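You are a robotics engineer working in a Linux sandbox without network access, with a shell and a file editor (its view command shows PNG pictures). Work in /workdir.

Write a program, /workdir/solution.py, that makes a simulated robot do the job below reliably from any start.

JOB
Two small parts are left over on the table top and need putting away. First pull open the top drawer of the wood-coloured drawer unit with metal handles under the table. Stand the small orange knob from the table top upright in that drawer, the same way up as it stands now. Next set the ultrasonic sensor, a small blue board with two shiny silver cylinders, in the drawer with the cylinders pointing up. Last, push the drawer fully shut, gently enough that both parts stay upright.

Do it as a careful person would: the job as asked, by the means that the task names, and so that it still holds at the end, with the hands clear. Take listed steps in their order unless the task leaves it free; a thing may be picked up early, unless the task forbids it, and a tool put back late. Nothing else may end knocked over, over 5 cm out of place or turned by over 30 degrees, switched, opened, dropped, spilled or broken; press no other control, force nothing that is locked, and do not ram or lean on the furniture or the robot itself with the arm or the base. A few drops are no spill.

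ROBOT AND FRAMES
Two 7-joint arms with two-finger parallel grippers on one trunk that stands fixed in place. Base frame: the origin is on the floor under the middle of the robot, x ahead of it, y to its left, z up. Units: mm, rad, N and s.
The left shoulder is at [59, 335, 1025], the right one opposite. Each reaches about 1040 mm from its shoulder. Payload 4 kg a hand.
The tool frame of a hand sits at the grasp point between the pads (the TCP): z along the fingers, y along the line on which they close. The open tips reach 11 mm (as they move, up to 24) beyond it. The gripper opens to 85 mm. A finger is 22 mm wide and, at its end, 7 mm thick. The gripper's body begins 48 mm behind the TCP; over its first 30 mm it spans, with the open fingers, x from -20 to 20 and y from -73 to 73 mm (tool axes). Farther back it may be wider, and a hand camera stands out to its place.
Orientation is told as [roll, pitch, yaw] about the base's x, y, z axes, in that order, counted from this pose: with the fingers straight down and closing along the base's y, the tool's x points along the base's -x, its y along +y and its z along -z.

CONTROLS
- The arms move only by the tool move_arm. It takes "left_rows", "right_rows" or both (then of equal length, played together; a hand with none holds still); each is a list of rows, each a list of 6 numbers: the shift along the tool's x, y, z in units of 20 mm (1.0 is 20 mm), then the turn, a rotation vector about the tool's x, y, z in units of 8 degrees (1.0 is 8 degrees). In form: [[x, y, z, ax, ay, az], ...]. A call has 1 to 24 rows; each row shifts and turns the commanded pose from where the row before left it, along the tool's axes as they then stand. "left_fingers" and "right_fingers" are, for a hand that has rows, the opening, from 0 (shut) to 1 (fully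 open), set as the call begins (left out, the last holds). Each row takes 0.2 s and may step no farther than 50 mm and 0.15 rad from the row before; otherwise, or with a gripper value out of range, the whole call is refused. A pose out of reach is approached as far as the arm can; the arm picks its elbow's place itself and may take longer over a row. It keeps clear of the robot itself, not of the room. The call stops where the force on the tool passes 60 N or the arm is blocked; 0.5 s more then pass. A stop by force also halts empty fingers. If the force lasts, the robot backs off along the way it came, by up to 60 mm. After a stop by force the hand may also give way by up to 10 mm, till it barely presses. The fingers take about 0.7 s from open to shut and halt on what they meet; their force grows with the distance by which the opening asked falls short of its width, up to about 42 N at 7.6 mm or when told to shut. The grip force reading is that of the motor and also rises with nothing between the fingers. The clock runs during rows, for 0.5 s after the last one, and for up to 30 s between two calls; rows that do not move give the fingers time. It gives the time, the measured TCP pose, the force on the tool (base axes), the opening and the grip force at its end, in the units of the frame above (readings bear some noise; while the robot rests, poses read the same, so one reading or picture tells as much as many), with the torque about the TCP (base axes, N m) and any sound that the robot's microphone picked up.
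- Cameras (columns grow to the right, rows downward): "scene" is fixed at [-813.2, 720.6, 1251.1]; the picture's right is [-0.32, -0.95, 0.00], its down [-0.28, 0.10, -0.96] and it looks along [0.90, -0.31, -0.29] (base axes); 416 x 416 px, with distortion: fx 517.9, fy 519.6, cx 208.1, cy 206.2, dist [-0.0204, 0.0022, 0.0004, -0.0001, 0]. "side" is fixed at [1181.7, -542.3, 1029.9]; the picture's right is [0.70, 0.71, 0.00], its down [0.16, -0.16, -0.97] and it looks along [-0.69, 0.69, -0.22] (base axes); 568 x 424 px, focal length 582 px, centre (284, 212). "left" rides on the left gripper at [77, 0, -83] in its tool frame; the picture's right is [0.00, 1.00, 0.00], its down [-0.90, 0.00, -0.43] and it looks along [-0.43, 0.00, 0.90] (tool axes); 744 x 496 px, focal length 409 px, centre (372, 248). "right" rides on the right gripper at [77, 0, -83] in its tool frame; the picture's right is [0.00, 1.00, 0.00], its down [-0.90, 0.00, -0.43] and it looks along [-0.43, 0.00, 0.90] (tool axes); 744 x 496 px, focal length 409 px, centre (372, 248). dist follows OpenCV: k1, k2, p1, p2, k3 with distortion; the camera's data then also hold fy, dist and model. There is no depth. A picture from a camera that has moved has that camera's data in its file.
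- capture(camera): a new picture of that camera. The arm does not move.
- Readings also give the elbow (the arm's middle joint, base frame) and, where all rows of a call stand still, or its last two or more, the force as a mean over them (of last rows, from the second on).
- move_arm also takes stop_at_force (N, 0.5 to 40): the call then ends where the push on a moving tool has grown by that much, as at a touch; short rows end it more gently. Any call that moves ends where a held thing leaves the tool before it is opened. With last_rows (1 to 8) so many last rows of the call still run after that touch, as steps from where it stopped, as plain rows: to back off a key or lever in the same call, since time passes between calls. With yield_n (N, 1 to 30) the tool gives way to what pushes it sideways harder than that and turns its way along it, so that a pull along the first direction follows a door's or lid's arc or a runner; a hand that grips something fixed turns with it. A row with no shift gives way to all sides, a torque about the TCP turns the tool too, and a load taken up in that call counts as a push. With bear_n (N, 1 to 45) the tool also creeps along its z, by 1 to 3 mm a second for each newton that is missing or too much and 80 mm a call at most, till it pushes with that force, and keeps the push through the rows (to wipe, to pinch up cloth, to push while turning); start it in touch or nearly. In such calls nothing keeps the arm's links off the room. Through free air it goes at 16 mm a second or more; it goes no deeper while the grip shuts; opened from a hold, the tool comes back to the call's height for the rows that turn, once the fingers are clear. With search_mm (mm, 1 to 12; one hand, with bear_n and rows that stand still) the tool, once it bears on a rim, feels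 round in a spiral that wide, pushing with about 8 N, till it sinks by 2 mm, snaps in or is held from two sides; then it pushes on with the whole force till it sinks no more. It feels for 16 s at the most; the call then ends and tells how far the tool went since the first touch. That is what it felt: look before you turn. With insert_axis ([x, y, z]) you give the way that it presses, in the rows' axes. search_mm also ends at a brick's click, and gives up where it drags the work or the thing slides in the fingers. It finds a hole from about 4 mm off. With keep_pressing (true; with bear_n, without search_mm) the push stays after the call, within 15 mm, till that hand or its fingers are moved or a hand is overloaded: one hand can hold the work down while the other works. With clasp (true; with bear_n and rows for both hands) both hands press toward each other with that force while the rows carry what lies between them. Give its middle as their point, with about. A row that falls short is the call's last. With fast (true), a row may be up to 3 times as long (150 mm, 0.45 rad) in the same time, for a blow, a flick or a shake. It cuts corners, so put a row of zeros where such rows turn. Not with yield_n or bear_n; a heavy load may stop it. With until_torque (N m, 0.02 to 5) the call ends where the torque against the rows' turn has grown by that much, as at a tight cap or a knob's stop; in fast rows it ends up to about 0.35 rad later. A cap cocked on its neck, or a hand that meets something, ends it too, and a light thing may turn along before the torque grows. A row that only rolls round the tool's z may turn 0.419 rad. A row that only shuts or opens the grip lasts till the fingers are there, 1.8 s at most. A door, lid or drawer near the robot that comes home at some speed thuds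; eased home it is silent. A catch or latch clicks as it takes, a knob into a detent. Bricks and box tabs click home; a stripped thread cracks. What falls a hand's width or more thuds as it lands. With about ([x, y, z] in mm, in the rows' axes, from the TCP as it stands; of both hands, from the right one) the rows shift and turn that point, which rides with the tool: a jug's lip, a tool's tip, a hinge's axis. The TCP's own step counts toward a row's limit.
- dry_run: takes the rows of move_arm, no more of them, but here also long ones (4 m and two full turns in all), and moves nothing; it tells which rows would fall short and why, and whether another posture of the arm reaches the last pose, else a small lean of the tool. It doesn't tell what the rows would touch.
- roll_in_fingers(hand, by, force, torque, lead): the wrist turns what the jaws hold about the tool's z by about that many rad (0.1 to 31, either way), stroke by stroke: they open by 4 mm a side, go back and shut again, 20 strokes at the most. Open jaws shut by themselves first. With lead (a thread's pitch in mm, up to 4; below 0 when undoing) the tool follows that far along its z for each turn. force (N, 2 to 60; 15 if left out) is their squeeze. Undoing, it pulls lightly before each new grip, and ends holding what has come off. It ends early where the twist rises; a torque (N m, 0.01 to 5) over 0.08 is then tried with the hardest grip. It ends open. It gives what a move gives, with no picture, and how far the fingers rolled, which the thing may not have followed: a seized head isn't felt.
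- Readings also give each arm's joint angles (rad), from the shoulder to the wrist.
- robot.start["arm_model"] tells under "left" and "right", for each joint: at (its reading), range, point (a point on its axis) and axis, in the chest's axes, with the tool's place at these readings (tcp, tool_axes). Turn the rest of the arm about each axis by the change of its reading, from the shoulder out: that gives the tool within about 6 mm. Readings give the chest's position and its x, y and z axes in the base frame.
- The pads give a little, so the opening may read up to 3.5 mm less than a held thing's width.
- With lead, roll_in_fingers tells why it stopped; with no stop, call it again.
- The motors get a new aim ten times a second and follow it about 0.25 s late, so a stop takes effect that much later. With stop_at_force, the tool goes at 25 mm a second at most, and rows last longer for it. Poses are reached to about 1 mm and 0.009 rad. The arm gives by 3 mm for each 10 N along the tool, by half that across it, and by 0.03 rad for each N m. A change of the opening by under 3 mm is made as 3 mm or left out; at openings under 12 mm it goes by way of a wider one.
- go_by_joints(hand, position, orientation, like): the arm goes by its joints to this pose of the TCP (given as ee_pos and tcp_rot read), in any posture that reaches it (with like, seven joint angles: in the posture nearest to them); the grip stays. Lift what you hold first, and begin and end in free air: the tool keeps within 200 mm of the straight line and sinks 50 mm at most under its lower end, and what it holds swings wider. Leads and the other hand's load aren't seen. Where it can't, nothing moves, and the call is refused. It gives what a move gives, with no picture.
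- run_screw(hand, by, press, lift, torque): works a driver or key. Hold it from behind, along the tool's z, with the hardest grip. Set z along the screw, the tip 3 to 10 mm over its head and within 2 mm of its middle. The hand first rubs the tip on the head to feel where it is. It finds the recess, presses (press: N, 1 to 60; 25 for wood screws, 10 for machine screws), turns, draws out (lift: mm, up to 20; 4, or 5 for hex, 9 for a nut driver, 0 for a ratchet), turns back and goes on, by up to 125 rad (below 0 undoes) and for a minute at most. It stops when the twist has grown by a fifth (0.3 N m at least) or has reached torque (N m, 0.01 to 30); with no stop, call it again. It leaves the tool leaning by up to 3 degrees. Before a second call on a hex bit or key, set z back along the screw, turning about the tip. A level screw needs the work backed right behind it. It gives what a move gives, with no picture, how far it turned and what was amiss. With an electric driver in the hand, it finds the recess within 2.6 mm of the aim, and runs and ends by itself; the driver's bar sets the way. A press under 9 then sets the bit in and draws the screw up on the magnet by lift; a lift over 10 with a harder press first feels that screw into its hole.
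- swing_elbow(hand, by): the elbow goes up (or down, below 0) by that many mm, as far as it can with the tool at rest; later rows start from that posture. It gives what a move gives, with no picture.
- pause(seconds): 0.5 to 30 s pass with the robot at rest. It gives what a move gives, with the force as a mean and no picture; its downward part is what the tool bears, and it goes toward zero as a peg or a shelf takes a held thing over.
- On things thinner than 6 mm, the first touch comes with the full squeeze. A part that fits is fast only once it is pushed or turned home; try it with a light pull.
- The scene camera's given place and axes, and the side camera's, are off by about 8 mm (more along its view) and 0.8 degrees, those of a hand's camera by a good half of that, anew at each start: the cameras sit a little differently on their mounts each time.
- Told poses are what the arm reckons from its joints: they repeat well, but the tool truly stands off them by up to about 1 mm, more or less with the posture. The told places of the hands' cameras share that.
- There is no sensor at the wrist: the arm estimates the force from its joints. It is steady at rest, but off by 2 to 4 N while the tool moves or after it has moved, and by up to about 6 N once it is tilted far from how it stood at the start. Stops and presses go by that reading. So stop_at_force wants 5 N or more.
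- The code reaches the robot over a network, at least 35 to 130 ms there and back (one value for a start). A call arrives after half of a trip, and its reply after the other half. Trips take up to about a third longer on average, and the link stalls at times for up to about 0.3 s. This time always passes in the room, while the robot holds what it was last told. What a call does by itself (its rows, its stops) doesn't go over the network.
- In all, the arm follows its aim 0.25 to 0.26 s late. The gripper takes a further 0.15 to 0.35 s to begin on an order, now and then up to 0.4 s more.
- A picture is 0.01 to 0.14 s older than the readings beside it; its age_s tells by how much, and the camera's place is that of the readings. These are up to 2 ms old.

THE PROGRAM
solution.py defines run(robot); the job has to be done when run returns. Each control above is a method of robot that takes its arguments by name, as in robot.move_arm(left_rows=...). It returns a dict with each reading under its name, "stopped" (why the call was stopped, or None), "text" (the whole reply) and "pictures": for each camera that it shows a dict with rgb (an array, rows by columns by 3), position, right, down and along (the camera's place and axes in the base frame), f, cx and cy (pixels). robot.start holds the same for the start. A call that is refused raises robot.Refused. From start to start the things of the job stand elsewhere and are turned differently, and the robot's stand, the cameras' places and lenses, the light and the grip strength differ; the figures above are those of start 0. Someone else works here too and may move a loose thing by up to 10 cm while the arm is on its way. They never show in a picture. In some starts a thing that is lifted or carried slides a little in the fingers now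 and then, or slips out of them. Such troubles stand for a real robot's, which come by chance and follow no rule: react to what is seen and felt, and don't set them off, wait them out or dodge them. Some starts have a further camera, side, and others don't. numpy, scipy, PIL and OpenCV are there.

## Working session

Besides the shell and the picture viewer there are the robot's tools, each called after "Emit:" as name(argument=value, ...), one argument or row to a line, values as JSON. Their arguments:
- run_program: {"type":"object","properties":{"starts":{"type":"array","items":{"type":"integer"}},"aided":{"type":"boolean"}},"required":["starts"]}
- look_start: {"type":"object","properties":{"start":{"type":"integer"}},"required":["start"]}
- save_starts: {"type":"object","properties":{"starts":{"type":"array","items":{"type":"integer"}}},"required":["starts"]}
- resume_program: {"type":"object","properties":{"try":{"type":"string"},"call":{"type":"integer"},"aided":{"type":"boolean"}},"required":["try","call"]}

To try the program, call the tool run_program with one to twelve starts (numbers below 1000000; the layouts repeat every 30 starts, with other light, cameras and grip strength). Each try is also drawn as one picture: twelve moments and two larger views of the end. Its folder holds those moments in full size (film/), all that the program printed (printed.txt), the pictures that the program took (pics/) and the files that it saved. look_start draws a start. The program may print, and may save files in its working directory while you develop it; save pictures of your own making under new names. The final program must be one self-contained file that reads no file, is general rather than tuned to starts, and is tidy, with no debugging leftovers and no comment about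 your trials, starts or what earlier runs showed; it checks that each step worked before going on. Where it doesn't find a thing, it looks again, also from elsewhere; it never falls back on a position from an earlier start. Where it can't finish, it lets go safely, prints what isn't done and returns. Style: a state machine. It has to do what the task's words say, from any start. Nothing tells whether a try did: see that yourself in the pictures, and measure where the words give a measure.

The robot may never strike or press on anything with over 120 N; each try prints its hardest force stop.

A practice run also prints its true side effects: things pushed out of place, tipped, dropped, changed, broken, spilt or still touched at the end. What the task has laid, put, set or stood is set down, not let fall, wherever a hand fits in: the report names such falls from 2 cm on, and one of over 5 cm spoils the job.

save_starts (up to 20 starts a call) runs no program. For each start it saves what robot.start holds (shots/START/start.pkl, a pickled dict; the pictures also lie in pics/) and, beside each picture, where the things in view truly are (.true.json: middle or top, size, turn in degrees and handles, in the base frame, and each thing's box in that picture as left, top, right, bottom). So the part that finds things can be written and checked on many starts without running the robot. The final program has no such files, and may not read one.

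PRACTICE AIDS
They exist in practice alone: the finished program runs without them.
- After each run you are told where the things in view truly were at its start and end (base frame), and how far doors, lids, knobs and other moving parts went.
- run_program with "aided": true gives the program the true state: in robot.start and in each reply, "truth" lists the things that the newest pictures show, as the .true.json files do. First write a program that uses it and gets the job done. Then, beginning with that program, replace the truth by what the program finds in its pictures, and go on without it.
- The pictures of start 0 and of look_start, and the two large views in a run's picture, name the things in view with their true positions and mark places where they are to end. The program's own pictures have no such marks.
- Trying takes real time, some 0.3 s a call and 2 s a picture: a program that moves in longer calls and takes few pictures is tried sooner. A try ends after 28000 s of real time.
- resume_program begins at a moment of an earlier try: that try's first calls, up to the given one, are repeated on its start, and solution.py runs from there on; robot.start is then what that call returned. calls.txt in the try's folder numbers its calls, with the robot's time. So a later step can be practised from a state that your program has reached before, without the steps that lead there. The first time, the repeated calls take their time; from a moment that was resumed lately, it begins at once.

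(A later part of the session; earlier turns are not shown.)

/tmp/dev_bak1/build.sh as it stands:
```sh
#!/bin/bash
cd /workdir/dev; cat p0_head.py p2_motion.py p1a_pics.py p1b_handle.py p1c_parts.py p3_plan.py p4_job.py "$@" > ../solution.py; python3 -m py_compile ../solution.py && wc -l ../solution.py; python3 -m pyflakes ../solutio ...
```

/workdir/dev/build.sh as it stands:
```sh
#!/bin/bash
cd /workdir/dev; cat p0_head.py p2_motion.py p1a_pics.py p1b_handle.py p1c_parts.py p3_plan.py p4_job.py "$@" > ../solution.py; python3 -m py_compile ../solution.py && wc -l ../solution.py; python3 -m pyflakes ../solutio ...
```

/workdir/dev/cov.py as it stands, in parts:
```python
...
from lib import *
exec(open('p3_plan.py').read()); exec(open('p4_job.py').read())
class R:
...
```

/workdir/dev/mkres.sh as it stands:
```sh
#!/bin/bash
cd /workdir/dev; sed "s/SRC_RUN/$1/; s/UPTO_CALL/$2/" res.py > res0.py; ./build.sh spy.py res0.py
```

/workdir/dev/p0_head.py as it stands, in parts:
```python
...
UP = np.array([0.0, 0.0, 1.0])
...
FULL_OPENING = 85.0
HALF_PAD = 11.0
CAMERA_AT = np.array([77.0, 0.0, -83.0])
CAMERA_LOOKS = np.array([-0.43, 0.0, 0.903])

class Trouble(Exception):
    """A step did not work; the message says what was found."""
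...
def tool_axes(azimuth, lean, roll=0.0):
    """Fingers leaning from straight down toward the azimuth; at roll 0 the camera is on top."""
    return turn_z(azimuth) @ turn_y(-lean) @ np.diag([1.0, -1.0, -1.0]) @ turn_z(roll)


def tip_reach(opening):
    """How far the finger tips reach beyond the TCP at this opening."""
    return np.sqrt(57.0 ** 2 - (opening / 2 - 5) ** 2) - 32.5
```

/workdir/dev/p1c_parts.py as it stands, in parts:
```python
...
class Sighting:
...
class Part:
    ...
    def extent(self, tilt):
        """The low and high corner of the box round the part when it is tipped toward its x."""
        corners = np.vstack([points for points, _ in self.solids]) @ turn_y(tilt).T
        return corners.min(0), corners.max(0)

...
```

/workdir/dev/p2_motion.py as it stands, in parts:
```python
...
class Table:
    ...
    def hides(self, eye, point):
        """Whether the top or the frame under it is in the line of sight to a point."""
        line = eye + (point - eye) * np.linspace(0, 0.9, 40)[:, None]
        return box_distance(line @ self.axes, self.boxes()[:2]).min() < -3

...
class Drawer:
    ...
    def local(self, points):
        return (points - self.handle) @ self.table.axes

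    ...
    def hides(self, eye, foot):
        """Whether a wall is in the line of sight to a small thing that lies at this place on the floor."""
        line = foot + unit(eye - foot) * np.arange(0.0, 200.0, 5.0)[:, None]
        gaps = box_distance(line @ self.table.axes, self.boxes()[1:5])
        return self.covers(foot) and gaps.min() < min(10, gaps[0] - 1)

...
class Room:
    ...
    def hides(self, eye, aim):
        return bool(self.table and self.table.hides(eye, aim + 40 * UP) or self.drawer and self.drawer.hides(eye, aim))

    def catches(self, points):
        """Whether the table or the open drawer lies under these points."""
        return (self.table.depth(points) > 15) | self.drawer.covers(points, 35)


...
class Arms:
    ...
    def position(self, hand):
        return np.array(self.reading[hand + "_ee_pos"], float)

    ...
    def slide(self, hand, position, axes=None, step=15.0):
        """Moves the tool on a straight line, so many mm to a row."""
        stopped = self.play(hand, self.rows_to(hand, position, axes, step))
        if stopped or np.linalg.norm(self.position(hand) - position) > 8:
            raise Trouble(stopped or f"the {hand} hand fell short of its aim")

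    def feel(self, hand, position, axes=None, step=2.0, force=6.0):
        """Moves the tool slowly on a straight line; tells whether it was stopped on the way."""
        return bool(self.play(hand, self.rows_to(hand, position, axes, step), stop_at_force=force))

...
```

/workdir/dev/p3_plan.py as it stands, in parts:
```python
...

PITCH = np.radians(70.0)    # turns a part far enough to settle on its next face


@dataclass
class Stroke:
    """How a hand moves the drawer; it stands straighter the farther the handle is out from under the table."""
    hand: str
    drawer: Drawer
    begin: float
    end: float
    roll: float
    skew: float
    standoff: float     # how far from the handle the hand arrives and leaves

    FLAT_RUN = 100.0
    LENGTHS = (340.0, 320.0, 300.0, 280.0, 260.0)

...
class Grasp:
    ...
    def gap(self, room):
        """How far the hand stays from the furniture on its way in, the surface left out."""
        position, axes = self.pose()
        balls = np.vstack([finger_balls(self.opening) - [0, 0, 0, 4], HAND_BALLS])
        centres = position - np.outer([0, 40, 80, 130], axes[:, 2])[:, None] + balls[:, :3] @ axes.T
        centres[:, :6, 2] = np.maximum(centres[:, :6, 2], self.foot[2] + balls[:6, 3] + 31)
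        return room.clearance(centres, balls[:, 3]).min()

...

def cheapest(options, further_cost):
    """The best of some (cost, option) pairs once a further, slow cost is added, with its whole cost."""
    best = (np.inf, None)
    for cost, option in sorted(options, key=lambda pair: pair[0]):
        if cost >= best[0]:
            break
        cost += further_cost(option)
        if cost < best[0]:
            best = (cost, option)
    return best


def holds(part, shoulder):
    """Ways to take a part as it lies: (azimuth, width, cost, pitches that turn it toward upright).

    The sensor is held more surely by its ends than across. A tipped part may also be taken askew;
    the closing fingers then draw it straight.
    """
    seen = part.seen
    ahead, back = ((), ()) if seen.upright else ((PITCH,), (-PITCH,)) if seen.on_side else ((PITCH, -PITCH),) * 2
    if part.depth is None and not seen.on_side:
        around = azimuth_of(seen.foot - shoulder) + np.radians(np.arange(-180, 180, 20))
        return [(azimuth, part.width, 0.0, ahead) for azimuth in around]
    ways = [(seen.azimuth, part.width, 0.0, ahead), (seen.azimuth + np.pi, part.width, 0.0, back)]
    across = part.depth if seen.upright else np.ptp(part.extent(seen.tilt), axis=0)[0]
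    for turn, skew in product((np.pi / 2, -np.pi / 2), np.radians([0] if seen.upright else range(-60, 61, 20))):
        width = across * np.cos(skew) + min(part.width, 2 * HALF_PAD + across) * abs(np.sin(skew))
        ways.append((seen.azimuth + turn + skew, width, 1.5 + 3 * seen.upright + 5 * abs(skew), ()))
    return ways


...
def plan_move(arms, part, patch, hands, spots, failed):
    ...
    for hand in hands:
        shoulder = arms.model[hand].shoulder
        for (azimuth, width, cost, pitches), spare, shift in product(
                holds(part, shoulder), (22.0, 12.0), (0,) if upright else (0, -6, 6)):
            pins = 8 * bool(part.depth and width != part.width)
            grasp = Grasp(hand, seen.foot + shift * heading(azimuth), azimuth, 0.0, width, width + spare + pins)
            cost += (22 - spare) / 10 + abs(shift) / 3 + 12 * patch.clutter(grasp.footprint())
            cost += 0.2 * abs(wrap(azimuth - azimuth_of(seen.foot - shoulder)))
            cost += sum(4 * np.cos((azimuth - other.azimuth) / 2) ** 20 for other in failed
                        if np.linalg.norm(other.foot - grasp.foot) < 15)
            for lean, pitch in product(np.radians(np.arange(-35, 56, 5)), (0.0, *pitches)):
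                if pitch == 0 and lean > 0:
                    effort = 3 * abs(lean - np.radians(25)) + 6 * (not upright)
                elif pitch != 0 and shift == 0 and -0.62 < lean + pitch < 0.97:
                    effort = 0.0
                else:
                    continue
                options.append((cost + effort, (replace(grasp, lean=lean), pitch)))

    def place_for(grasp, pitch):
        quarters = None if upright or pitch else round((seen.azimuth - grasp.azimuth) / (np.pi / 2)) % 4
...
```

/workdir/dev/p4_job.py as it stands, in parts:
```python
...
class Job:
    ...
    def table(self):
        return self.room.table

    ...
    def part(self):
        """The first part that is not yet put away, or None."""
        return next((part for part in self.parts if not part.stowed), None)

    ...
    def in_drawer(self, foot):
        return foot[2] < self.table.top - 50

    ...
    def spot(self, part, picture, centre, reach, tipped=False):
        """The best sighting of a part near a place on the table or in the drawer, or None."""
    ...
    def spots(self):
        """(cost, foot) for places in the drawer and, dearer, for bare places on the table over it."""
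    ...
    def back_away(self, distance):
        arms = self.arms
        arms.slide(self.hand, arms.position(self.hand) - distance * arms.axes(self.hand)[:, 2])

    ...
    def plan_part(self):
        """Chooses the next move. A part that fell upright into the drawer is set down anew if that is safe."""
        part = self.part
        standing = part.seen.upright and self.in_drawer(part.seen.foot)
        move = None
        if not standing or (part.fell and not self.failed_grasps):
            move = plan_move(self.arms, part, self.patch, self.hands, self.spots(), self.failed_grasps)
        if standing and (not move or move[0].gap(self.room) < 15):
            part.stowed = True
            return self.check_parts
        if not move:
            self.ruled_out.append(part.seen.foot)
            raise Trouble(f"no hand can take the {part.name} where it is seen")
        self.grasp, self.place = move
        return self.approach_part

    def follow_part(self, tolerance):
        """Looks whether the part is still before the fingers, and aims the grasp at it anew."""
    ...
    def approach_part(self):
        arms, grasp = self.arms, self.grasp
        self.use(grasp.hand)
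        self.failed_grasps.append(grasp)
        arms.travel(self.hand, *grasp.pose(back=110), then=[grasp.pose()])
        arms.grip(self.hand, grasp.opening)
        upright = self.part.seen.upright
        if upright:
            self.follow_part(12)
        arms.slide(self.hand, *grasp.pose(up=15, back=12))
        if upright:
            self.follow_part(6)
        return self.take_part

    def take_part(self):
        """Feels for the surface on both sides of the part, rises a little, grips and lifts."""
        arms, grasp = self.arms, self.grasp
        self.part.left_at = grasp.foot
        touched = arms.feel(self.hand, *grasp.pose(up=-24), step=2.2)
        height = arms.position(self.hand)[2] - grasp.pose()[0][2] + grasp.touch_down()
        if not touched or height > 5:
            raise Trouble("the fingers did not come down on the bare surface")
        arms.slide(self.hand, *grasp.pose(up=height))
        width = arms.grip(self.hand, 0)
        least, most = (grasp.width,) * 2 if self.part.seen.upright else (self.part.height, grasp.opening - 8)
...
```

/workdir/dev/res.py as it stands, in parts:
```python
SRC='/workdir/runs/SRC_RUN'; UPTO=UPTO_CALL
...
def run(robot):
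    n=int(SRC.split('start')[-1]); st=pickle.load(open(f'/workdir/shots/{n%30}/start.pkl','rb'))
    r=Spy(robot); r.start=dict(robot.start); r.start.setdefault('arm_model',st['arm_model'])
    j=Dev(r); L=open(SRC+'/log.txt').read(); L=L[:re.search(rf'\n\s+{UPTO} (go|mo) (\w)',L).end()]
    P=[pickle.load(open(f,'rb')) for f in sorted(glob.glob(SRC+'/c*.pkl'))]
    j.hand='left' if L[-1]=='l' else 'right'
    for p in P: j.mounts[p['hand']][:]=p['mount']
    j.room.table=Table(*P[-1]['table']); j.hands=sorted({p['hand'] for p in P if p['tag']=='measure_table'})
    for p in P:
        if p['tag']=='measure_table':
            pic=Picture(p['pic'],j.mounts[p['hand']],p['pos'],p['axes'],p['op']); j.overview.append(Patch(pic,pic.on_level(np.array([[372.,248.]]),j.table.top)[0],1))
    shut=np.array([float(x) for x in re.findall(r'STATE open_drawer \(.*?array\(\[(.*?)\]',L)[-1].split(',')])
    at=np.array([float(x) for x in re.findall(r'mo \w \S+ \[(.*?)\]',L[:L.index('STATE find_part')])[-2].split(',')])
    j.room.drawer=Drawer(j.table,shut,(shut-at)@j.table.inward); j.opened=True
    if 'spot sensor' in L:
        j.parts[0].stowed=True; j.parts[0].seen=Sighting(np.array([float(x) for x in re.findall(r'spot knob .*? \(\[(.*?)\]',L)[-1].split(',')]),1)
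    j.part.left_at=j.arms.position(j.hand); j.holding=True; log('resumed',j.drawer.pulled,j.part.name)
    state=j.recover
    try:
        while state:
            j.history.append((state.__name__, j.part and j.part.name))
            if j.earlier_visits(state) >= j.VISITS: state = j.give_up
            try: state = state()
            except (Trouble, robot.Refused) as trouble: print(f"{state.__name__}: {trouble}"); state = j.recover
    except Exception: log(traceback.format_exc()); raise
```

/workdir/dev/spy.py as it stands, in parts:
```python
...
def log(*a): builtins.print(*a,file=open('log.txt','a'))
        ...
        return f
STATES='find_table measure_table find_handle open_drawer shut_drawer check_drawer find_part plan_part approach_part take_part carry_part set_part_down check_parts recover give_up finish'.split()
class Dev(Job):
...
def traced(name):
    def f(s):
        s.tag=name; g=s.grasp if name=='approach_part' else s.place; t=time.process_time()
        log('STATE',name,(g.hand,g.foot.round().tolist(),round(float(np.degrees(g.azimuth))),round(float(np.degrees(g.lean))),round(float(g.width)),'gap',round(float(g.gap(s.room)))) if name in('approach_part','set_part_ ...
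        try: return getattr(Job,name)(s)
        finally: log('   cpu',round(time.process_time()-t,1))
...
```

```bash
cd /workdir/dev && sed -i 's/self.drawer.covers(points, 35)/self.drawer.covers(points, 55)/' p2_motion.py && export OMP_NUM_THREADS=1; (timeout 560 python3 dry.py 0 2 1 > /tmp/d0.txt & timeout 560 python3 dry.py 1 2 1 > /tmp/d1.txt; wait); cat /tmp/d0.txt /tmp/d1.txt | tr -d "'," | sed -E 's/\[l( r)?\] \[[a-z0-9 ]*\(/(/; s/ gos.*fail/ f/; s/cpu.*//'; ./build.sh spy.py
```

```text
0 1 (l l) (20 25 9 5 0) (l l) (43 25 14 5 0)] low 78 40 near 28 f 0 maxvia (2 1.7) 
2 1 (r r) (20 25 4 4 0) (r r) (43 45 17 4 0)] low 82 40 near 26 f 0 maxvia (2 2.0) 
4 1 (l l) (20 25 12 5 0) (l r) (43 30 11 4 0)] low 81 41 near 26 f 0 maxvia (2 1.7) 
6 1 (r r) (20 25 7 5 0) (r r) (43 45 13 8 0)] low 76 42 near 26 f 0 maxvia (2 2.0) 
8 1 (r l) (20 25 4 3 0) (l r) (43 25 10 6 0)] low 81 36 near 23 f 0 maxvia (2 1.7) 
10 1 (r l) (20 30 7 5 0) (l r) (43 35 9 6 0)] low 77 41 near 26 f 0 maxvia (2 1.6) 
12 1 (r r) (20 25 7 5 0) (r r) (43 30 9 4 0)] low 78 37 near 26 f 0 maxvia (2 1.6) 
14 1 (r r) (20 25 6 4 0) (r r) (18 45 9 5 0)] low 72 39 near 26 f 0 maxvia (2 1.9) 
16 1 (r l) (20 25 4 3 0) (r r) (18 30 8 6 0)] low 74 43 near 26 f 0 maxvia (2 1.7) 
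18 1 (r r) (20 25 7 4 0) (r r) (43 25 6 5 0)] low 74 40 near 23 f 0 maxvia (2 2.0) 
20 1 (r l) (20 30 7 5 0) (r r) (43 25 7 6 0)] low 76 42 near 26 f 0 maxvia (2 1.7) 
22 1 (r r) (20 25 9 5 0) (r r) (43 25 7 6 0)] low 79 43 near 26 f 0 maxvia (2 1.6) 
24 1 (l l) (20 25 4 3 0) (l r) (43 25 9 7 0)] low 76 43 near 26 f 0 maxvia (2 1.6) 
26 1 (r l) (20 25 4 4 0) (r r) (43 50 14 8 0)] low 77 41 near 26 f 0 maxvia (2 2.1) 
28 1 (r l) (20 25 5 5 1) (l r) (43 45 16 4 0)] low 87 40 near 26 f 0 maxvia (2 1.8) 
1 1 (r r) (20 25 8 5 0) (r r) (43 25 8 6 0)] low 74 43 near 23 f 0 maxvia (2 1.6) 
3 1 (r l) (20 25 4 4 0) (r r) (43 25 11 5 0)] low 84 41 near 26 f 0 maxvia (2 1.7) 
5 1 (r l) (20 25 7 4 0) (l r) (43 35 8 7 0)] low 84 40 near 26 f 0 maxvia (2 1.6) 
7 1 (l l) (20 25 8 4 0) (l l) (43 25 12 4 0)] low 83 40 near 28 f 0 maxvia (2 1.3) 
9 1 (r r) (20 25 7 5 0) (r r) (43 35 9 5 0)] low 81 36 near 26 f 0 maxvia (2 1.7) 
11 1 (r l) (20 25 7 4 0) (l r) (18 30 9 5 0)] low 75 39 near 26 f 0 maxvia (3 2.6) 
13 1 (r r) (20 25 6 4 0) (r r) (43 40 10 7 0)] low 77 43 near 26 f 0 maxvia (2 1.6) 
15 1 (r r) (20 25 6 4 0) (r r) (43 25 10 4 0)] low 81 40 near 23 f 0 maxvia (2 1.8) 
17 1 (l l) (20 25 5 4 0) (r r) (43 50 14 10 0)] low 77 39 near 26 f 0 maxvia (2 2.5) 
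19 1 (r l) (20 25 5 5 0) (r r) (43 40 9 5 0)] low 84 38 near 26 f 0 maxvia (2 1.8) 
21 1 (l l) (20 25 6 4 0) (l r) (18 35 9 5 0)] low 74 41 near 26 f 0 maxvia (2 1.7) 
23 1 (l l) (20 25 7 4 0) (l r) (43 30 9 5 0)] low 76 37 near 26 f 0 maxvia (2 1.5) 
25 1 (r l) (20 25 5 4 0) (r r) (43 30 10 4 0)] low 79 40 near 26 f 0 maxvia (2 1.5) 
27 1 (l l) (20 25 5 4 0) (r r) (43 45 16 9 0)] low 76 42 near 26 f 0 maxvia (2 1.6) 
29 1 (l l) (20 25 8 4 0) (l l) (43 25 9 7 4)] low 75 40 near 28 f 0 maxvia (2 1.6) 
1615 ../solution.py
```

```bash
cd /workdir/dev && python3 - <<'E'
s=open('p3_plan.py').read()
s=s.replace('''effort = 3 * abs(lean - np.radians(25)) + 6 * (not upright)''','''effort = 3 * abs(lean - np.radians(25)) + (50 * max(lean - LOW_LEAN, 0) if upright else 6)''')
s=s.replace('''PITCH = np.radians(70.0)    # turns a part far enough to settle on its next face
''','''PITCH = np.radians(70.0)        # turns a part far enough to settle on its next face
LOW_LEAN = np.radians(40.0)     # beyond it the hand's body comes down to the things on the table
''')
open('p3_plan.py','w').write(s)
E
./build.sh spy.py; awk 'length>118{print FILENAME": "FNR}' p*.py
```

```text
1616 ../solution.py
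p2_motion.py: 124
```

Emit:
run_program(
  starts=[200,201,202,203,204,205,206,207,208,209,210,211],
)

```text
start 200: the program ran to its end; ended at 247 s after 96 calls; force stops 0; side effects: none; picture: runs/028_start200/film.png
truly, at the start (base frame, mm): top pedestal drawer middle [1003.0, -170.0, 503.0], slid to 0.0 (shut 0.0, open 455.0); spare knob middle [873.0, 97.0, 767.0], turned 158.0 degrees; ultrasonic sensor middle [776.0, -108.0, 768.0], turned -27.0 degrees; sponge middle [760.0, -460.0, 776.0]; pliers middle [818.0, -317.0, 768.0], turned -20.0 degrees
truly, at the end (base frame, mm): top pedestal drawer middle [1003.0, -170.0, 503.0], slid to -0.0 (shut 0.0, open 455.0); spare knob middle [956.0, -218.0, 498.0], turned 129.0 degrees; ultrasonic sensor middle [959.0, -122.0, 498.0], turned -38.0 degrees
truly, parts that move: top pedestal drawer slides from 0 (shut) to 455 (open) mm: 0 at the start, 0 to 338.6 on the way, -0 at the end; test key slides from 0 (shut) to 3 (open) mm: -0 at the start, -0 to -0 on the way, -0 at the end; sprung contact slides from 0 (shut) to 3 (open) mm: 0 at the start, 0 to 0 on the way, 0 at the end; kitchen scale tare button slides from 0 (shut) to 2 (open) mm: -0 at the start, -0 to -0 on the way, -0 at the end; solder wire turns from 0 (shut) to 70 (open) degrees: 0 at the start, 0 to 0 on the way, 0 at the end; solder wire turns from 0 (shut) to 70 (open) degrees: 0 at the start, 0 to 0 on the way, 0 at the end; middle pedestal drawer slides from 0 (shut) to 455 (open) mm: 0 at the start, 0 to 0 on the way, 0 at the end; speed dial turns from -120 (shut) to 120 (open) degrees: -120 at the start, -120 to -120 on the way, -120 at the end
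approach_part: the sensor is not seen where it was
The job is done.

start 201: the program ran to its end; ended at 291 s after 112 calls; force stops 0; side effects: none; picture: runs/028_start201/film.png
truly, at the start (base frame, mm): top pedestal drawer middle [1003.0, 30.0, 503.0], slid to 0.0 (shut 0.0, open 455.0); spare knob middle [811.0, 75.0, 767.0], turned 107.0 degrees; ultrasonic sensor middle [890.0, 12.0, 768.0], turned -66.0 degrees; sponge middle [760.0, -260.0, 776.0]; pliers middle [818.0, -118.0, 768.0], turned -20.0 degrees; kitchen scale tare button middle [854.0, -305.0, 779.0], slid to -0.0 (shut 0.0, open 2.0); kitchen scale middle [940.0, -250.0, 769.0], turned -90.0 degrees
truly, at the end (base frame, mm): top pedestal drawer middle [1003.0, 30.0, 503.0], slid to -0.0 (shut 0.0, open 455.0); spare knob middle [956.0, 82.0, 498.0], turned 117.0 degrees; ultrasonic sensor middle [888.0, 135.0, 498.0], turned 0.0 degrees
truly, parts that move: top pedestal drawer slides from 0 (shut) to 455 (open) mm: 0 at the start, 0 to 339.1 on the way, -0 at the end; kitchen scale tare button slides from 0 (shut) to 2 (open) mm: -0 at the start, -0 to -0 on the way, -0 at the end; test key slides from 0 (shut) to 3 (open) mm: -0 at the start, -0 to -0 on the way, -0 at the end; run key slides from 0 (shut) to 3 (open) mm: -0 at the start, -0 to -0 on the way, -0 at the end; speed dial turns from -120 (shut) to 120 (open) degrees: -120 at the start, -120 to -120 on the way, -120 at the end; solder wire turns from 0 (shut) to 70 (open) degrees: 0 at the start, 0 to 0 on the way, 0 at the end; middle pedestal drawer slides from 0 (shut) to 455 (open) mm: 0 at the start, 0 to 0 on the way, 0 at the end; fan rotor turns from 0 (shut) to 360 (open) degrees: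 0 at the start, 0 to 0 on the way, 0 at the end
set_part_down: stopped in row 8 (left hand): the held thing left the tool; the commanded pose is now the measu
The job is done.

start 202: the program ran to its end; ended at 229 s after 85 calls; force stops 0; side effects: none; picture: runs/028_start202/film.png
truly, at the start (base frame, mm): top pedestal drawer middle [953.0, -170.0, 503.0], slid to 0.0 (shut 0.0, open 455.0); spare knob middle [862.0, -21.0, 767.0], turned 140.0 degrees; ultrasonic sensor middle [701.0, -108.0, 768.0], turned -111.0 degrees; sponge middle [710.0, -460.0, 776.0]; pliers middle [768.0, -317.0, 768.0], turned -20.0 degrees; kitchen scale tare button middle [804.0, -505.0, 779.0], slid to -0.0 (shut 0.0, open 2.0)
truly, at the end (base frame, mm): top pedestal drawer middle [953.0, -170.0, 503.0], slid to -0.0 (shut 0.0, open 455.0); spare knob middle [920.0, -221.0, 498.0], turned 130.0 degrees; ultrasonic sensor middle [901.0, -123.0, 498.0], turned -158.0 degrees
truly, parts that move: top pedestal drawer slides from 0 (shut) to 455 (open) mm: 0 at the start, 0 to 338 on the way, -0 at the end; kitchen scale tare button slides from 0 (shut) to 2 (open) mm: -0 at the start, -0 to -0 on the way, -0 at the end; test key slides from 0 (shut) to 3 (open) mm: -0 at the start, -0 to -0 on the way, -0 at the end; sprung contact slides from 0 (shut) to 3 (open) mm: 0 at the start, 0 to 0 on the way, 0 at the end; solder wire turns from 0 (shut) to 70 (open) degrees: 0 at the start, 0 to 0 on the way, 0 at the end; solder wire turns from 0 (shut) to 70 (open) degrees: 0 at the start, 0 to 0 on the way, 0 at the end; middle pedestal drawer slides from 0 (shut) to 455 (open) mm: 0 at the start, 0 to 0 on the way, 0 at the end; fan rotor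 turns from 0 (shut) to 360 (open) degrees: 0 at the start, 0 to 0 on the way, 0 at the end
The job is done.

start 203: the program ran to its end; ended at 244 s after 90 calls; force stops 0; side effects: none; picture: runs/028_start203/film.png
truly, at the start (base frame, mm): top pedestal drawer middle [1003.0, -120.0, 503.0], slid to 0.0 (shut 0.0, open 455.0); spare knob middle [844.0, 156.0, 767.0], turned -121.0 degrees; ultrasonic sensor middle [771.0, 115.0, 768.0], turned -62.0 degrees; sponge middle [760.0, -410.0, 776.0]; pliers middle [818.0, -267.0, 768.0], turned -20.0 degrees
truly, at the end (base frame, mm): top pedestal drawer middle [1003.0, -120.0, 503.0], slid to 0.0 (shut 0.0, open 455.0); spare knob middle [940.0, -167.0, 498.0], turned -152.0 degrees; ultrasonic sensor middle [958.0, -70.0, 498.0], turned -36.0 degrees
truly, parts that move: top pedestal drawer slides from 0 (shut) to 455 (open) mm: 0 at the start, 0 to 339.8 on the way, 0 at the end; test key slides from 0 (shut) to 3 (open) mm: -0 at the start, -0 to -0 on the way, -0 at the end; sprung contact slides from 0 (shut) to 3 (open) mm: 0 at the start, 0 to 0 on the way, 0 at the end; servo dial turns from -120 (shut) to 120 (open) degrees: -120 at the start, -120 to -120 on the way, -120 at the end; kitchen scale tare button slides from 0 (shut) to 2 (open) mm: -0 at the start, -0 to -0 on the way, -0 at the end; solder wire turns from 0 (shut) to 70 (open) degrees: 0 at the start, 0 to 0 on the way, 0 at the end; solder wire turns from 0 (shut) to 70 (open) degrees: 0 at the start, 0 to 0 on the way, 0 at the end; solder wire turns from 0 (shut) to 70 (open) degrees: 0 at the start, 0 to 0 on the way, 0 at the end
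The job is done.

start 204: the program ran to its end; ended at 323 s after 99 calls; force stops 0; side effects: spare knob tipped; picture: runs/028_start204/film.png
truly, at the start (base frame, mm): top pedestal drawer middle [1003.0, -170.0, 503.0], slid to 0.0 (shut 0.0, open 455.0); spare knob middle [773.0, 210.0, 767.0], turned 45.0 degrees; ultrasonic sensor middle [799.0, 15.0, 768.0], turned -163.0 degrees; pliers middle [818.0, -317.0, 768.0], turned -20.0 degrees; sponge middle [760.0, -460.0, 776.0]
truly, at the end (base frame, mm): top pedestal drawer middle [662.0, -170.0, 503.0], slid to 341.2 (shut 0.0, open 455.0); spare knob middle [675.0, -323.0, 500.0], turned 118.0 degrees; top pedestal drawer inside top [722.0, -170.0, 490.0], turned -90.0 degrees; ultrasonic sensor middle [799.0, 15.0, 768.0], turned -163.0 degrees
truly, parts that move: top pedestal drawer slides from 0 (shut) to 455 (open) mm: 0 at the start, 0 to 341.2 on the way, 341.2 at the end; test key slides from 0 (shut) to 3 (open) mm: -0 at the start, -0 to -0 on the way, -0 at the end; sprung contact slides from 0 (shut) to 3 (open) mm: 0 at the start, 0 to 0 on the way, 0 at the end; ribbon end turns from 0 (shut) to 75 (open) degrees: -0 at the start, -0 to -0 on the way, -0 at the end; servo dial turns from -120 (shut) to 120 (open) degrees: -120 at the start, -120 to -120 on the way, -120 at the end; kitchen scale tare button slides from 0 (shut) to 2 (open) mm: -0 at the start, -0 to -0 on the way, -0 at the end; solder wire turns from 0 (shut) to 70 (open) degrees: 0 at the start, 0 to 0 on the way, 0 at the end; solder wire turns from 0 (shut) to 70 (open) degrees: 0 at the start, 0 to 0 on the way, 0 at the end
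carry_part: stopped (left hand): the held thing left the tool; the commanded pose is now the measured one
plan_part: no hand can take the knob where it is seen
The knob is nowhere to be seen.
Not done: putting the knob away, putting the sensor away, shutting the drawer.

start 205: the program ran to its end; ended at 356 s after 124 calls; force stops 0; side effects: none; picture: runs/028_start205/film.png
truly, at the start (base frame, mm): top pedestal drawer middle [1003.0, -170.0, 503.0], slid to 0.0 (shut 0.0, open 455.0); spare knob middle [769.0, -21.0, 767.0], turned -3.0 degrees; ultrasonic sensor middle [820.0, -201.0, 768.0], turned 122.0 degrees; sponge middle [760.0, -460.0, 776.0]; pliers middle [818.0, -318.0, 768.0], turned -20.0 degrees; kitchen scale tare button middle [854.0, -505.0, 779.0], slid to -0.0 (shut 0.0, open 2.0)
truly, at the end (base frame, mm): top pedestal drawer middle [1003.0, -170.0, 503.0], slid to -0.0 (shut 0.0, open 455.0); spare knob middle [929.0, -117.0, 498.0], turned -62.0 degrees; ultrasonic sensor middle [1012.0, -143.0, 498.0], turned 177.0 degrees
truly, parts that move: top pedestal drawer slides from 0 (shut) to 455 (open) mm: 0 at the start, 0 to 339.9 on the way, -0 at the end; kitchen scale tare button slides from 0 (shut) to 2 (open) mm: -0 at the start, -0 to -0 on the way, -0 at the end; test key slides from 0 (shut) to 3 (open) mm: -0 at the start, -0 to -0 on the way, -0 at the end; sprung contact slides from 0 (shut) to 3 (open) mm: 0 at the start, 0 to 0 on the way, 0 at the end; ribbon end turns from 0 (shut) to 75 (open) degrees: -0 at the start, -0 to -0 on the way, -0 at the end; solder wire turns from 0 (shut) to 70 (open) degrees: 0 at the start, 0 to 0 on the way, 0 at the end; solder wire turns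 from 0 (shut) to 70 (open) degrees: 0 at the start, 0 to 0 on the way, 0 at the end; middle pedestal drawer slides from 0 (shut) to 455 (open) mm: 0 at the start, 0 to 0 on the way, 0 at the end
set_part_down: stopped in row 6 (left hand): the held thing left the tool; the commanded pose is now the measu
The job is done.

start 206: the program ran to its end; ended at 253 s after 97 calls; force stops 0; side effects: none; picture: runs/028_start206/film.png
truly, at the start (base frame, mm): top pedestal drawer middle [1003.0, -220.0, 503.0], slid to 0.0 (shut 0.0, open 455.0); spare knob middle [702.0, -109.0, 767.0], turned 130.0 degrees; ultrasonic sensor middle [856.0, -246.0, 768.0], turned 129.0 degrees; sponge middle [760.0, -510.0, 776.0]; pliers middle [818.0, -368.0, 768.0], turned -20.0 degrees; kitchen scale tare button middle [854.0, -555.0, 779.0], slid to -0.0 (shut 0.0, open 2.0); kitchen scale middle [940.0, -500.0, 769.0], turned -90.0 degrees
truly, at the end (base frame, mm): top pedestal drawer middle [1003.0, -220.0, 503.0], slid to 0.0 (shut 0.0, open 455.0); spare knob middle [955.0, -171.0, 498.0], turned 146.0 degrees; ultrasonic sensor middle [966.0, -271.0, 498.0], turned -174.0 degrees
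truly, parts that move: top pedestal drawer slides from 0 (shut) to 455 (open) mm: 0 at the start, 0 to 337.1 on the way, 0 at the end; kitchen scale tare button slides from 0 (shut) to 2 (open) mm: -0 at the start, -0 to -0 on the way, -0 at the end; sprung contact slides from 0 (shut) to 3 (open) mm: 0 at the start, 0 to 0 on the way, 0 at the end; test key slides from 0 (shut) to 3 (open) mm: -0 at the start, -0 to -0 on the way, -0 at the end; ribbon end turns from 0 (shut) to 75 (open) degrees: -0 at the start, -0 to -0 on the way, -0 at the end; ribbon end turns from 0 (shut) to 75 (open) degrees: -0 at the start, -0 to -0 on the way, -0 at the end; ribbon span turns from 0 (shut) to 75 (open) degrees: 0.7 at the start, 0.7 to 0.7 on the way, 0.7 at the end; solder wire turns from 0 (shut) to 70 (open) degrees: 0 at the start, 0 to 0 on the way, 0 at the end
approach_part: the sensor is not seen where it was
The job is done.

start 207: the program ran to its end; ended at 240 s after 86 calls; force stops 0; side effects: none; picture: runs/028_start207/film.png
truly, at the start (base frame, mm): top pedestal drawer middle [1003.0, -170.0, 503.0], slid to 0.0 (shut 0.0, open 455.0); spare knob middle [850.0, 154.0, 767.0], turned -19.0 degrees; ultrasonic sensor middle [864.0, -174.0, 768.0], turned -138.0 degrees; sponge middle [760.0, -460.0, 776.0]; pliers middle [818.0, -318.0, 768.0], turned -20.0 degrees; kitchen scale tare button middle [854.0, -505.0, 779.0], slid to -0.0 (shut 0.0, open 2.0)
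truly, at the end (base frame, mm): top pedestal drawer middle [1003.0, -170.0, 503.0], slid to -0.0 (shut 0.0, open 455.0); spare knob middle [940.0, -219.0, 498.0], turned -52.0 degrees; ultrasonic sensor middle [966.0, -122.0, 498.0], turned -159.0 degrees
truly, parts that move: top pedestal drawer slides from 0 (shut) to 455 (open) mm: 0 at the start, 0 to 338.2 on the way, -0 at the end; kitchen scale tare button slides from 0 (shut) to 2 (open) mm: -0 at the start, -0 to -0 on the way, -0 at the end; test key slides from 0 (shut) to 3 (open) mm: -0 at the start, -0 to -0 on the way, -0 at the end; sprung contact slides from 0 (shut) to 3 (open) mm: 0 at the start, 0 to 0 on the way, 0 at the end; solder wire turns from 0 (shut) to 70 (open) degrees: 0 at the start, 0 to 0 on the way, 0 at the end; solder wire turns from 0 (shut) to 70 (open) degrees: 0 at the start, 0 to 0 on the way, 0 at the end; solder wire turns from 0 (shut) to 70 (open) degrees: 0 at the start, 0 to 0 on the way, 0 at the end; middle pedestal drawer slides from 0 (shut) to 455 (open) mm: 0 at the start, 0 to 0 on the way, 0 at the end
The job is done.

start 208: the program ran to its end; ended at 257 s after 93 calls; force stops 0; side effects: none; picture: runs/028_start208/film.png
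truly, at the start (base frame, mm): top pedestal drawer middle [1053.0, -170.0, 503.0], slid to 0.0 (shut 0.0, open 455.0); spare knob middle [746.0, 180.0, 767.0], turned 81.0 degrees; ultrasonic sensor middle [841.0, 87.0, 768.0], turned -153.0 degrees; sponge middle [810.0, -460.0, 776.0]; pliers middle [868.0, -318.0, 768.0], turned -20.0 degrees; kitchen scale tare button middle [904.0, -505.0, 779.0], slid to -0.0 (shut 0.0, open 2.0)
truly, at the end (base frame, mm): top pedestal drawer middle [1053.0, -170.0, 503.0], slid to -0.0 (shut 0.0, open 455.0); spare knob middle [1005.0, -121.0, 498.0], turned 98.0 degrees; ultrasonic sensor middle [987.0, -215.0, 498.0], turned 116.0 degrees
truly, parts that move: top pedestal drawer slides from 0 (shut) to 455 (open) mm: 0 at the start, 0 to 337.5 on the way, -0 at the end; kitchen scale tare button slides from 0 (shut) to 2 (open) mm: -0 at the start, -0 to -0 on the way, -0 at the end; test key slides from 0 (shut) to 3 (open) mm: -0 at the start, -0 to -0 on the way, -0 at the end; sprung contact slides from 0 (shut) to 3 (open) mm: 0 at the start, 0 to 0 on the way, 0 at the end; ribbon end turns from 0 (shut) to 75 (open) degrees: -0 at the start, -0 to -0 on the way, -0 at the end; ribbon end turns from 0 (shut) to 75 (open) degrees: -0 at the start, -0 to -0 on the way, -0 at the end; solder wire turns from 0 (shut) to 70 (open) degrees: 0 at the start, 0 to 0 on the way, 0 at the end; solder wire turns from 0 (shut) to 70 (open) degrees: 0 at the start, 0 to 0 on the way, 0 at the end
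approach_part: the knob is not seen where it was
The job is done.

start 209: the program ran to its end; ended at 210 s after 82 calls; force stops 0; side effects: none; picture: runs/028_start209/film.png
truly, at the start (base frame, mm): top pedestal drawer middle [864.0, 625.0, 503.0], slid to 0.0 (shut 0.0, open 455.0); spare knob middle [507.0, 789.0, 767.0], turned 96.0 degrees; ultrasonic sensor middle [732.0, 478.0, 768.0], turned 118.0 degrees; wire offcut middle [650.0, 818.0, 775.0], turned -59.0 degrees; steel parts dish middle [661.0, 824.0, 781.0], turned -45.0 degrees; soldering tile middle [799.0, 707.0, 763.0], turned -43.0 degrees; cross screwdriver middle [604.0, 951.0, 775.0], turned 41.0 degrees
truly, at the end (base frame, mm): top pedestal drawer middle [864.0, 625.0, 503.0], slid to -0.0 (shut 0.0, open 455.0); ultrasonic sensor middle [778.0, 618.0, 498.0], turned -175.0 degrees
truly, parts that move: top pedestal drawer slides from 0 (shut) to 455 (open) mm: 0 at the start, 0 to 338 on the way, -0 at the end; kitchen scale tare button slides from 0 (shut) to 2 (open) mm: -0 at the start, -0 to -0 on the way, -0 at the end; fume fan switch turns from 11 (shut) to -11 (open) degrees: 11 at the start, 11 to 11 on the way, 11 at the end; fan rotor turns from 0 (shut) to 360 (open) degrees: 0 at the start, 0 to 0 on the way, 0 at the end; solder wire turns from 0 (shut) to 70 (open) degrees: 0 at the start, 0 to 0 on the way, 0 at the end; middle pedestal drawer slides from 0 (shut) to 455 (open) mm: 0 at the start, 0 to 0 on the way, 0 at the end; speed dial turns from -120 (shut) to 120 (open) degrees: -120 at the start, -120 to -120 on the way, -120 at the end; servo dial turns from -120 (shut) to 120 (open) degrees: -120 at the start, -120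 to -120 on the way, -120 at the end
The job is done.

start 210: the program ran to its end; ended at 229 s after 88 calls; force stops 0; side effects: none; picture: runs/028_start210/film.png
truly, at the start (base frame, mm): top pedestal drawer middle [865.0, 553.0, 503.0], slid to 0.0 (shut 0.0, open 455.0); spare knob middle [518.0, 681.0, 767.0], turned -30.0 degrees; ultrasonic sensor middle [519.0, 529.0, 768.0], turned -41.0 degrees
truly, at the end (base frame, mm): top pedestal drawer middle [865.0, 553.0, 503.0], slid to 0.0 (shut 0.0, open 455.0); spare knob middle [855.0, 475.0, 498.0], turned -76.0 degrees; ultrasonic sensor middle [788.0, 545.0, 498.0], turned -4.0 degrees; steel parts dish middle [661.0, 753.0, 781.0], turned -45.0 degrees
truly, parts that move: top pedestal drawer slides from 0 (shut) to 455 (open) mm: 0 at the start, 0 to 338.8 on the way, 0 at the end; kitchen scale tare button slides from 0 (shut) to 2 (open) mm: -0 at the start, -0 to -0 on the way, -0 at the end; fan rotor turns from 0 (shut) to 360 (open) degrees: 0 at the start, 0 to 0 on the way, 0 at the end; solder wire turns from 0 (shut) to 70 (open) degrees: 0 at the start, 0 to 0 on the way, 0 at the end; middle pedestal drawer slides from 0 (shut) to 455 (open) mm: 0 at the start, 0 to 0 on the way, 0 at the end; speed dial turns from -120 (shut) to 120 (open) degrees: -120 at the start, -120 to -120 on the way, -120 at the end; servo dial turns from -120 (shut) to 120 (open) degrees: -120 at the start, -120 to -120 on the way, -120 at the end; test key slides from 0 (shut) to 3 (open) mm: -0 at the start, -0 to -0 on the way, -0 at the end
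The job is done.

start 211: the program ran to its end; ended at 244 s after 88 calls; force stops 0; side effects: none; picture: runs/028_start211/film.png
truly, at the start (base frame, mm): top pedestal drawer middle [953.0, -220.0, 503.0], slid to 0.0 (shut 0.0, open 455.0); spare knob middle [841.0, -63.0, 767.0], turned 163.0 degrees; ultrasonic sensor middle [760.0, -144.0, 768.0], turned -99.0 degrees; sponge middle [710.0, -510.0, 776.0]; pliers middle [768.0, -367.0, 768.0], turned -20.0 degrees
truly, at the end (base frame, mm): top pedestal drawer middle [953.0, -220.0, 503.0], slid to -0.0 (shut 0.0, open 455.0); spare knob middle [891.0, -171.0, 498.0], turned -179.0 degrees; ultrasonic sensor middle [886.0, -274.0, 498.0], turned -134.0 degrees; sponge middle [710.0, -510.0, 776.0]
truly, parts that move: top pedestal drawer slides from 0 (shut) to 455 (open) mm: 0 at the start, 0 to 335.7 on the way, -0 at the end; test key slides from 0 (shut) to 3 (open) mm: -0 at the start, -0 to -0 on the way, -0 at the end; sprung contact slides from 0 (shut) to 3 (open) mm: 0 at the start, 0 to 0 on the way, 0 at the end; ribbon end turns from 0 (shut) to 75 (open) degrees: -0 at the start, -0 to -0 on the way, -0 at the end; ribbon end turns from 0 (shut) to 75 (open) degrees: -0 at the start, -0 to -0 on the way, -0 at the end; solder wire turns from 0 (shut) to 70 (open) degrees: 0 at the start, 0 to 0 on the way, 0 at the end; solder wire turns from 0 (shut) to 70 (open) degrees: 0 at the start, 0 to 0 on the way, 0 at the end; middle pedestal drawer slides from 0 (shut) to 455 (open) mm: 0 at the start, 0 to 0 on the way, 0 at the end
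The job is done.
```

```bash
cd /workdir && sed -n '/STATE take_part/,/no hand can/p' runs/028_start204/log.txt | sed -E 's/ F \[[^]]*\]//; s/, / /g' | cut -c1-150 | tail -32; grep -E "spot knob" runs/028_start209/log.txt | tail -3; ls runs/028_start204/pics | sed -n 20,34p | tr '\n' ' '
```

```text
STATE take_part 
   38 mo l 116.0 [765.6 211.0 784.6] op 42.4 0.0 q [0.17 0.96 0.0 1.31 -0.0 0.44 -0.0] dq  stopped in row 19 (left hand): the force on the tool change
   39 mo l 116.7 [765.9 212.0 789.2] op 42.4 0.1 q [0.17 0.95 0.0 1.31 0.0 0.45 0.0] dq   
   40 mo l 118.5 [766.2 212.5 789.4] op 20.0 21.8 q [0.16 0.95 -0.01 1.3 -0.0 0.45 0.01] dq   
   41 mo l 119.8 [765.8 211.1 829.5] op 20.0 21.7 q [0.17 0.89 0.0 1.29 0.0 0.52 -0.0] dq   
   cpu 0.0
STATE carry_part 
   42 go l 122.9 [589.6 -202.5 829.2] op 0.0 18.3 q [0.78 0.92 0.03 1.32 -0.22 0.34 0.44] dq 0.07 stopped (left hand): the held thing left the tool; t
   cpu 0.8
!! carry_part: stopped (left hand): the held thing left the tool; the commanded pose is now the measured one
STATE recover 
   43 mo l 124.4 [592.6 -199.5 830.0] op 0.0 17.9 q [0.78 0.92 0.04 1.32 -0.22 0.34 0.43] dq   
   cpu 0.0
STATE find_part 
   44 go l 127.1 [657.6 294.8 960.8] op 0.0 17.3 q [0.03 0.5 0.01 1.56 -0.12 0.7 0.22] dq 0.01  
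   45 go l 129.7 [365.3 587.4 1045.1] op 0.0 18.0 q [-0.72 0.09 -0.01 1.78 0.0 1.06 0.0] dq 0.02  
   46 go r 133.6 [487.3 -441.5 758.6] op 30.0 0.0 q [-0.2 0.7 0.03 1.98 0.09 0.37 -0.04] dq 0.0  
   47 go r 136.7 [548.9 -179.9 599.9] op 30.0 0.0 q [0.3 1.16 -0.0 2.0 -0.0 -0.45 0.01] dq 0.01  
   48 mo r 138.7 [548.9 -180.0 599.9] op 70.0 0.0 q [0.29 1.16 -0.0 2.0 -0.0 -0.45 0.01] dq   
   pic 11
   spot knob [ 581. -170.  488.] None
   50 go r 141.2 [498.6 -265.3 660.4] op 70.0 0.0 q [0.15 1.0 0.01 2.28 0.02 -0.57 -0.02] dq 0.02  
   pic 12
   spot knob [ 531. -260.  488.] ([679.8 -328.0 488.0] 0.4 210 'side' 90)
   52 go r 146.3 [592.0 -328.9 608.1] op 70.0 0.0 q [0.0 1.38 0.0 2.13 0.01 -1.21 -0.0] dq 0.01  
   pic 13
   spot knob [ 680. -328.  488.] ([675.8 -324.0 488.0] 0.62 210 'side' 90)
   cpu 5.7
STATE plan_part 
   cpu 0.4
!! plan_part: no hand can take the knob where it is seen
   spot knob [508. 788. 760.] ([509.3, 788.0, 759.9], 0.63, 0, 'upright', 0)
   spot knob [618. 308. 488.] ([615.2, 306.7, 488.0], 0.57, 0, 'upright', 0)
   spot knob [615. 307. 488.] ([614.2, 307.2, 488.0], 0.65, 0, 'upright', 0)
021_right.png 025_right.json 025_right.png 028_right.json 028_right.png 045_left.json 045_left.png 049_left.json 049_left.png 051_left.json 051_left.png 067_right.json 067_right.png 069_right.json 069_right.png 
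```

View /workdir/runs/028_start209/film.png

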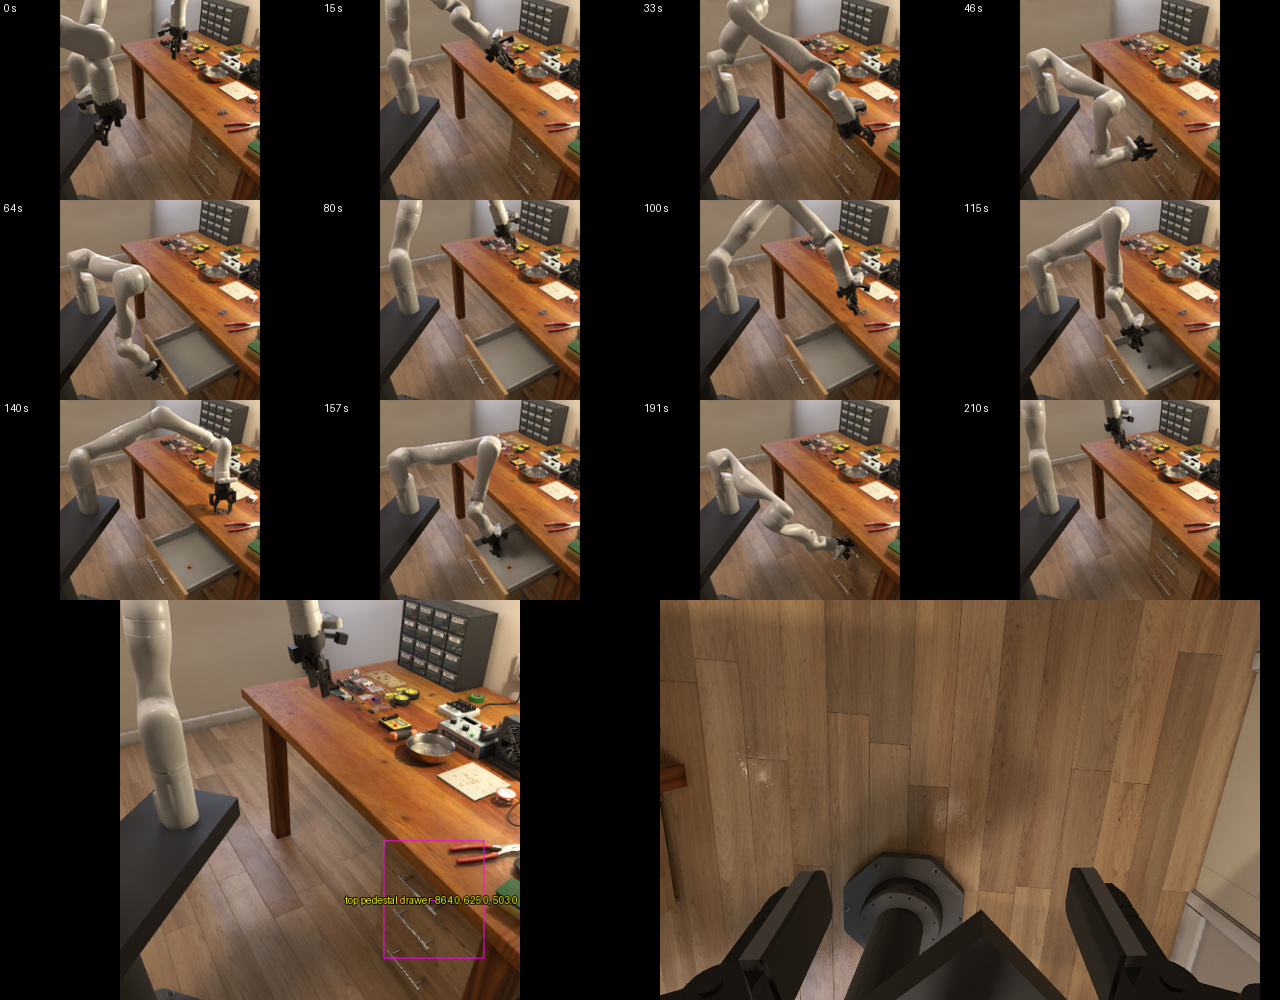

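```bash
cd /workdir/dev && cp p3_plan.py /tmp/p3_old.py && cp p4_job.py /tmp/p4_old.py && python3 - <<'E'
s=open('p2_motion.py').read()
s=s.replace('''        return bool(self.table and self.table.hides(eye, aim + 40 * UP) or self.drawer and self.drawer.hides(eye, aim))
''','''        by_table = self.table and self.table.hides(eye, aim + 40 * UP)
        return bool(by_table or (self.drawer and self.drawer.hides(eye, aim)))
''')
open('p2_motion.py','w').write(s)
s=open('p3_plan.py').read()
s=s.replace('''def cheapest(options, further_cost):''','''@dataclass
class Drag(Grasp):
    """The shut fingers on top of a part, to draw it away from where it cannot be taken."""
    height: float
    roll: float

    def pose(self, up=0.0, back=0.0):
        axes = tool_axes(self.azimuth, self.lean, self.roll)
        low_edge = np.clip(-8 * axes[2, :2], -1, 1) * [HALF_PAD, FINGER_THICKNESS]
        return self.foot + (self.height + up) * UP - axes @ [*low_edge, tip_reach(0) + back], axes


def cheapest(options, further_cost):''')
s+='''

def plan_drag(arms, part, hands, spots, failed):
    """The best way to draw a part toward a spot in the drawer, as its first and last place, or None."""
    seen, drawer = part.seen, arms.room.drawer
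    goal = min(spots, key=lambda spot: spot[0] + 0.01 * np.linalg.norm(spot[1] - seen.foot))[1]
    height, options = np.ptp(part.extent(seen.tilt), axis=0)[2], []
    inboard = -np.sign(drawer.local(seen.foot)[1]) * drawer.table.left
    for hand, turn, lean, roll, aside, behind in product(
            hands, np.radians(range(-90, 91, 30)), np.radians(range(0, 71, 10)), (0, np.pi / 2, -np.pi / 2),
            (0, 4, 8), (0, 5)):
        foot = seen.foot + aside * inboard + behind * drawer.table.inward
        drag = Drag(hand, foot, drawer.table.azimuth + turn, lean, 0.0, 0.0, height, roll)
        options.append((2 * lean + 0.3 * abs(turn) + (aside + behind) / 4 + repetition(drag, failed), drag))

    def further_cost(drag):
        cost = drag.cost(arms)
        return cost + replace(drag, foot=goal).cost(arms) / 2 if np.isfinite(cost) else cost

    drag = cheapest(options, further_cost)[1]
    return drag and (drag, replace(drag, foot=goal))
'''
s=s.replace('''            cost += sum(4 * np.cos((azimuth - other.azimuth) / 2) ** 20 for other in failed
                        if np.linalg.norm(other.foot - grasp.foot) < 15)
''','''            cost += repetition(grasp, failed)
''')
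s=s.replace('''def holds(part, shoulder):''','''def repetition(grasp, failed):
    """The cost of coming at a part in much the same way as before, when that did not work."""
    return sum(4 * np.cos((grasp.azimuth - other.azimuth) / 2) ** 20 for other in failed
               if np.linalg.norm(other.foot - grasp.foot) < 15)


def holds(part, shoulder):''')
open('p3_plan.py','w').write(s)
s=open('p0_head.py').read()
s=s.replace("HALF_PAD = 11.0\n","HALF_PAD = 11.0\nFINGER_THICKNESS = 7.0\n")
open('p0_head.py','w').write(s)
s=open('p4_job.py').read()
s=s.replace('''        if not move:
            self.ruled_out''','''        if not move and self.in_drawer(part.seen.foot):
            move = plan_drag(self.arms, part, self.hands, self.spots(), self.failed_grasps)
        if not move:
            self.ruled_out''')
s=s.replace('''        if upright:
            self.follow_part(6)
        return self.take_part
''','''        if upright:
            self.follow_part(6)
        return self.drag_part if isinstance(grasp, Drag) else self.take_part

    def drag_part(self):
        """Bears lightly on the part and draws it along the drawer's floor."""
        arms, drag = self.arms, self.grasp
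        if not arms.feel(self.hand, *drag.pose(up=-9), step=2.2):
            raise Trouble(f"the fingers did not come down on the {self.part.name}")
        height = arms.position(self.hand)[2] - drag.pose()[0][2] - 1.5
        arms.slide(self.hand, *drag.pose(up=height))
        arms.slide(self.hand, *self.place.pose(up=height), step=4)
        arms.slide(self.hand, *self.place.pose(up=15), step=3)
        self.part.seen, self.part.left_at = Sighting(self.place.foot, 0.0), self.place.foot
        self.back_away(100)
        return self.find_part
''')
open('p4_job.py','w').write(s)
s=open('spy.py').read()
s=s.replace("approach_part take_part","approach_part drag_part take_part").replace("'gap',round(float(g.gap(s.room))))","'gap',round(float(g.gap(s.room))),getattr(g,'roll',''))")
open('spy.py','w').write(s)
s=open('res.py').read()
s=s.replace("    state=j.recover\n","    state=j.recover\n    if 'left the tool' not in open(SRC+'/log.txt').read()[len(L):].split('\\n')[0]: j.holding=False; j.part.fell=True; j.part.seen=Sighting(np.array([float(x) for x in re.findall(r'spot \\w+ .*? \\(\\[(.*?)\\]',L)[-1].split(',')]),0); state=j.find_part\n")
open('res.py','w').write(s)
E
./mkres.sh 028_start204 52
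```

```text
1699 ../solution.py
```

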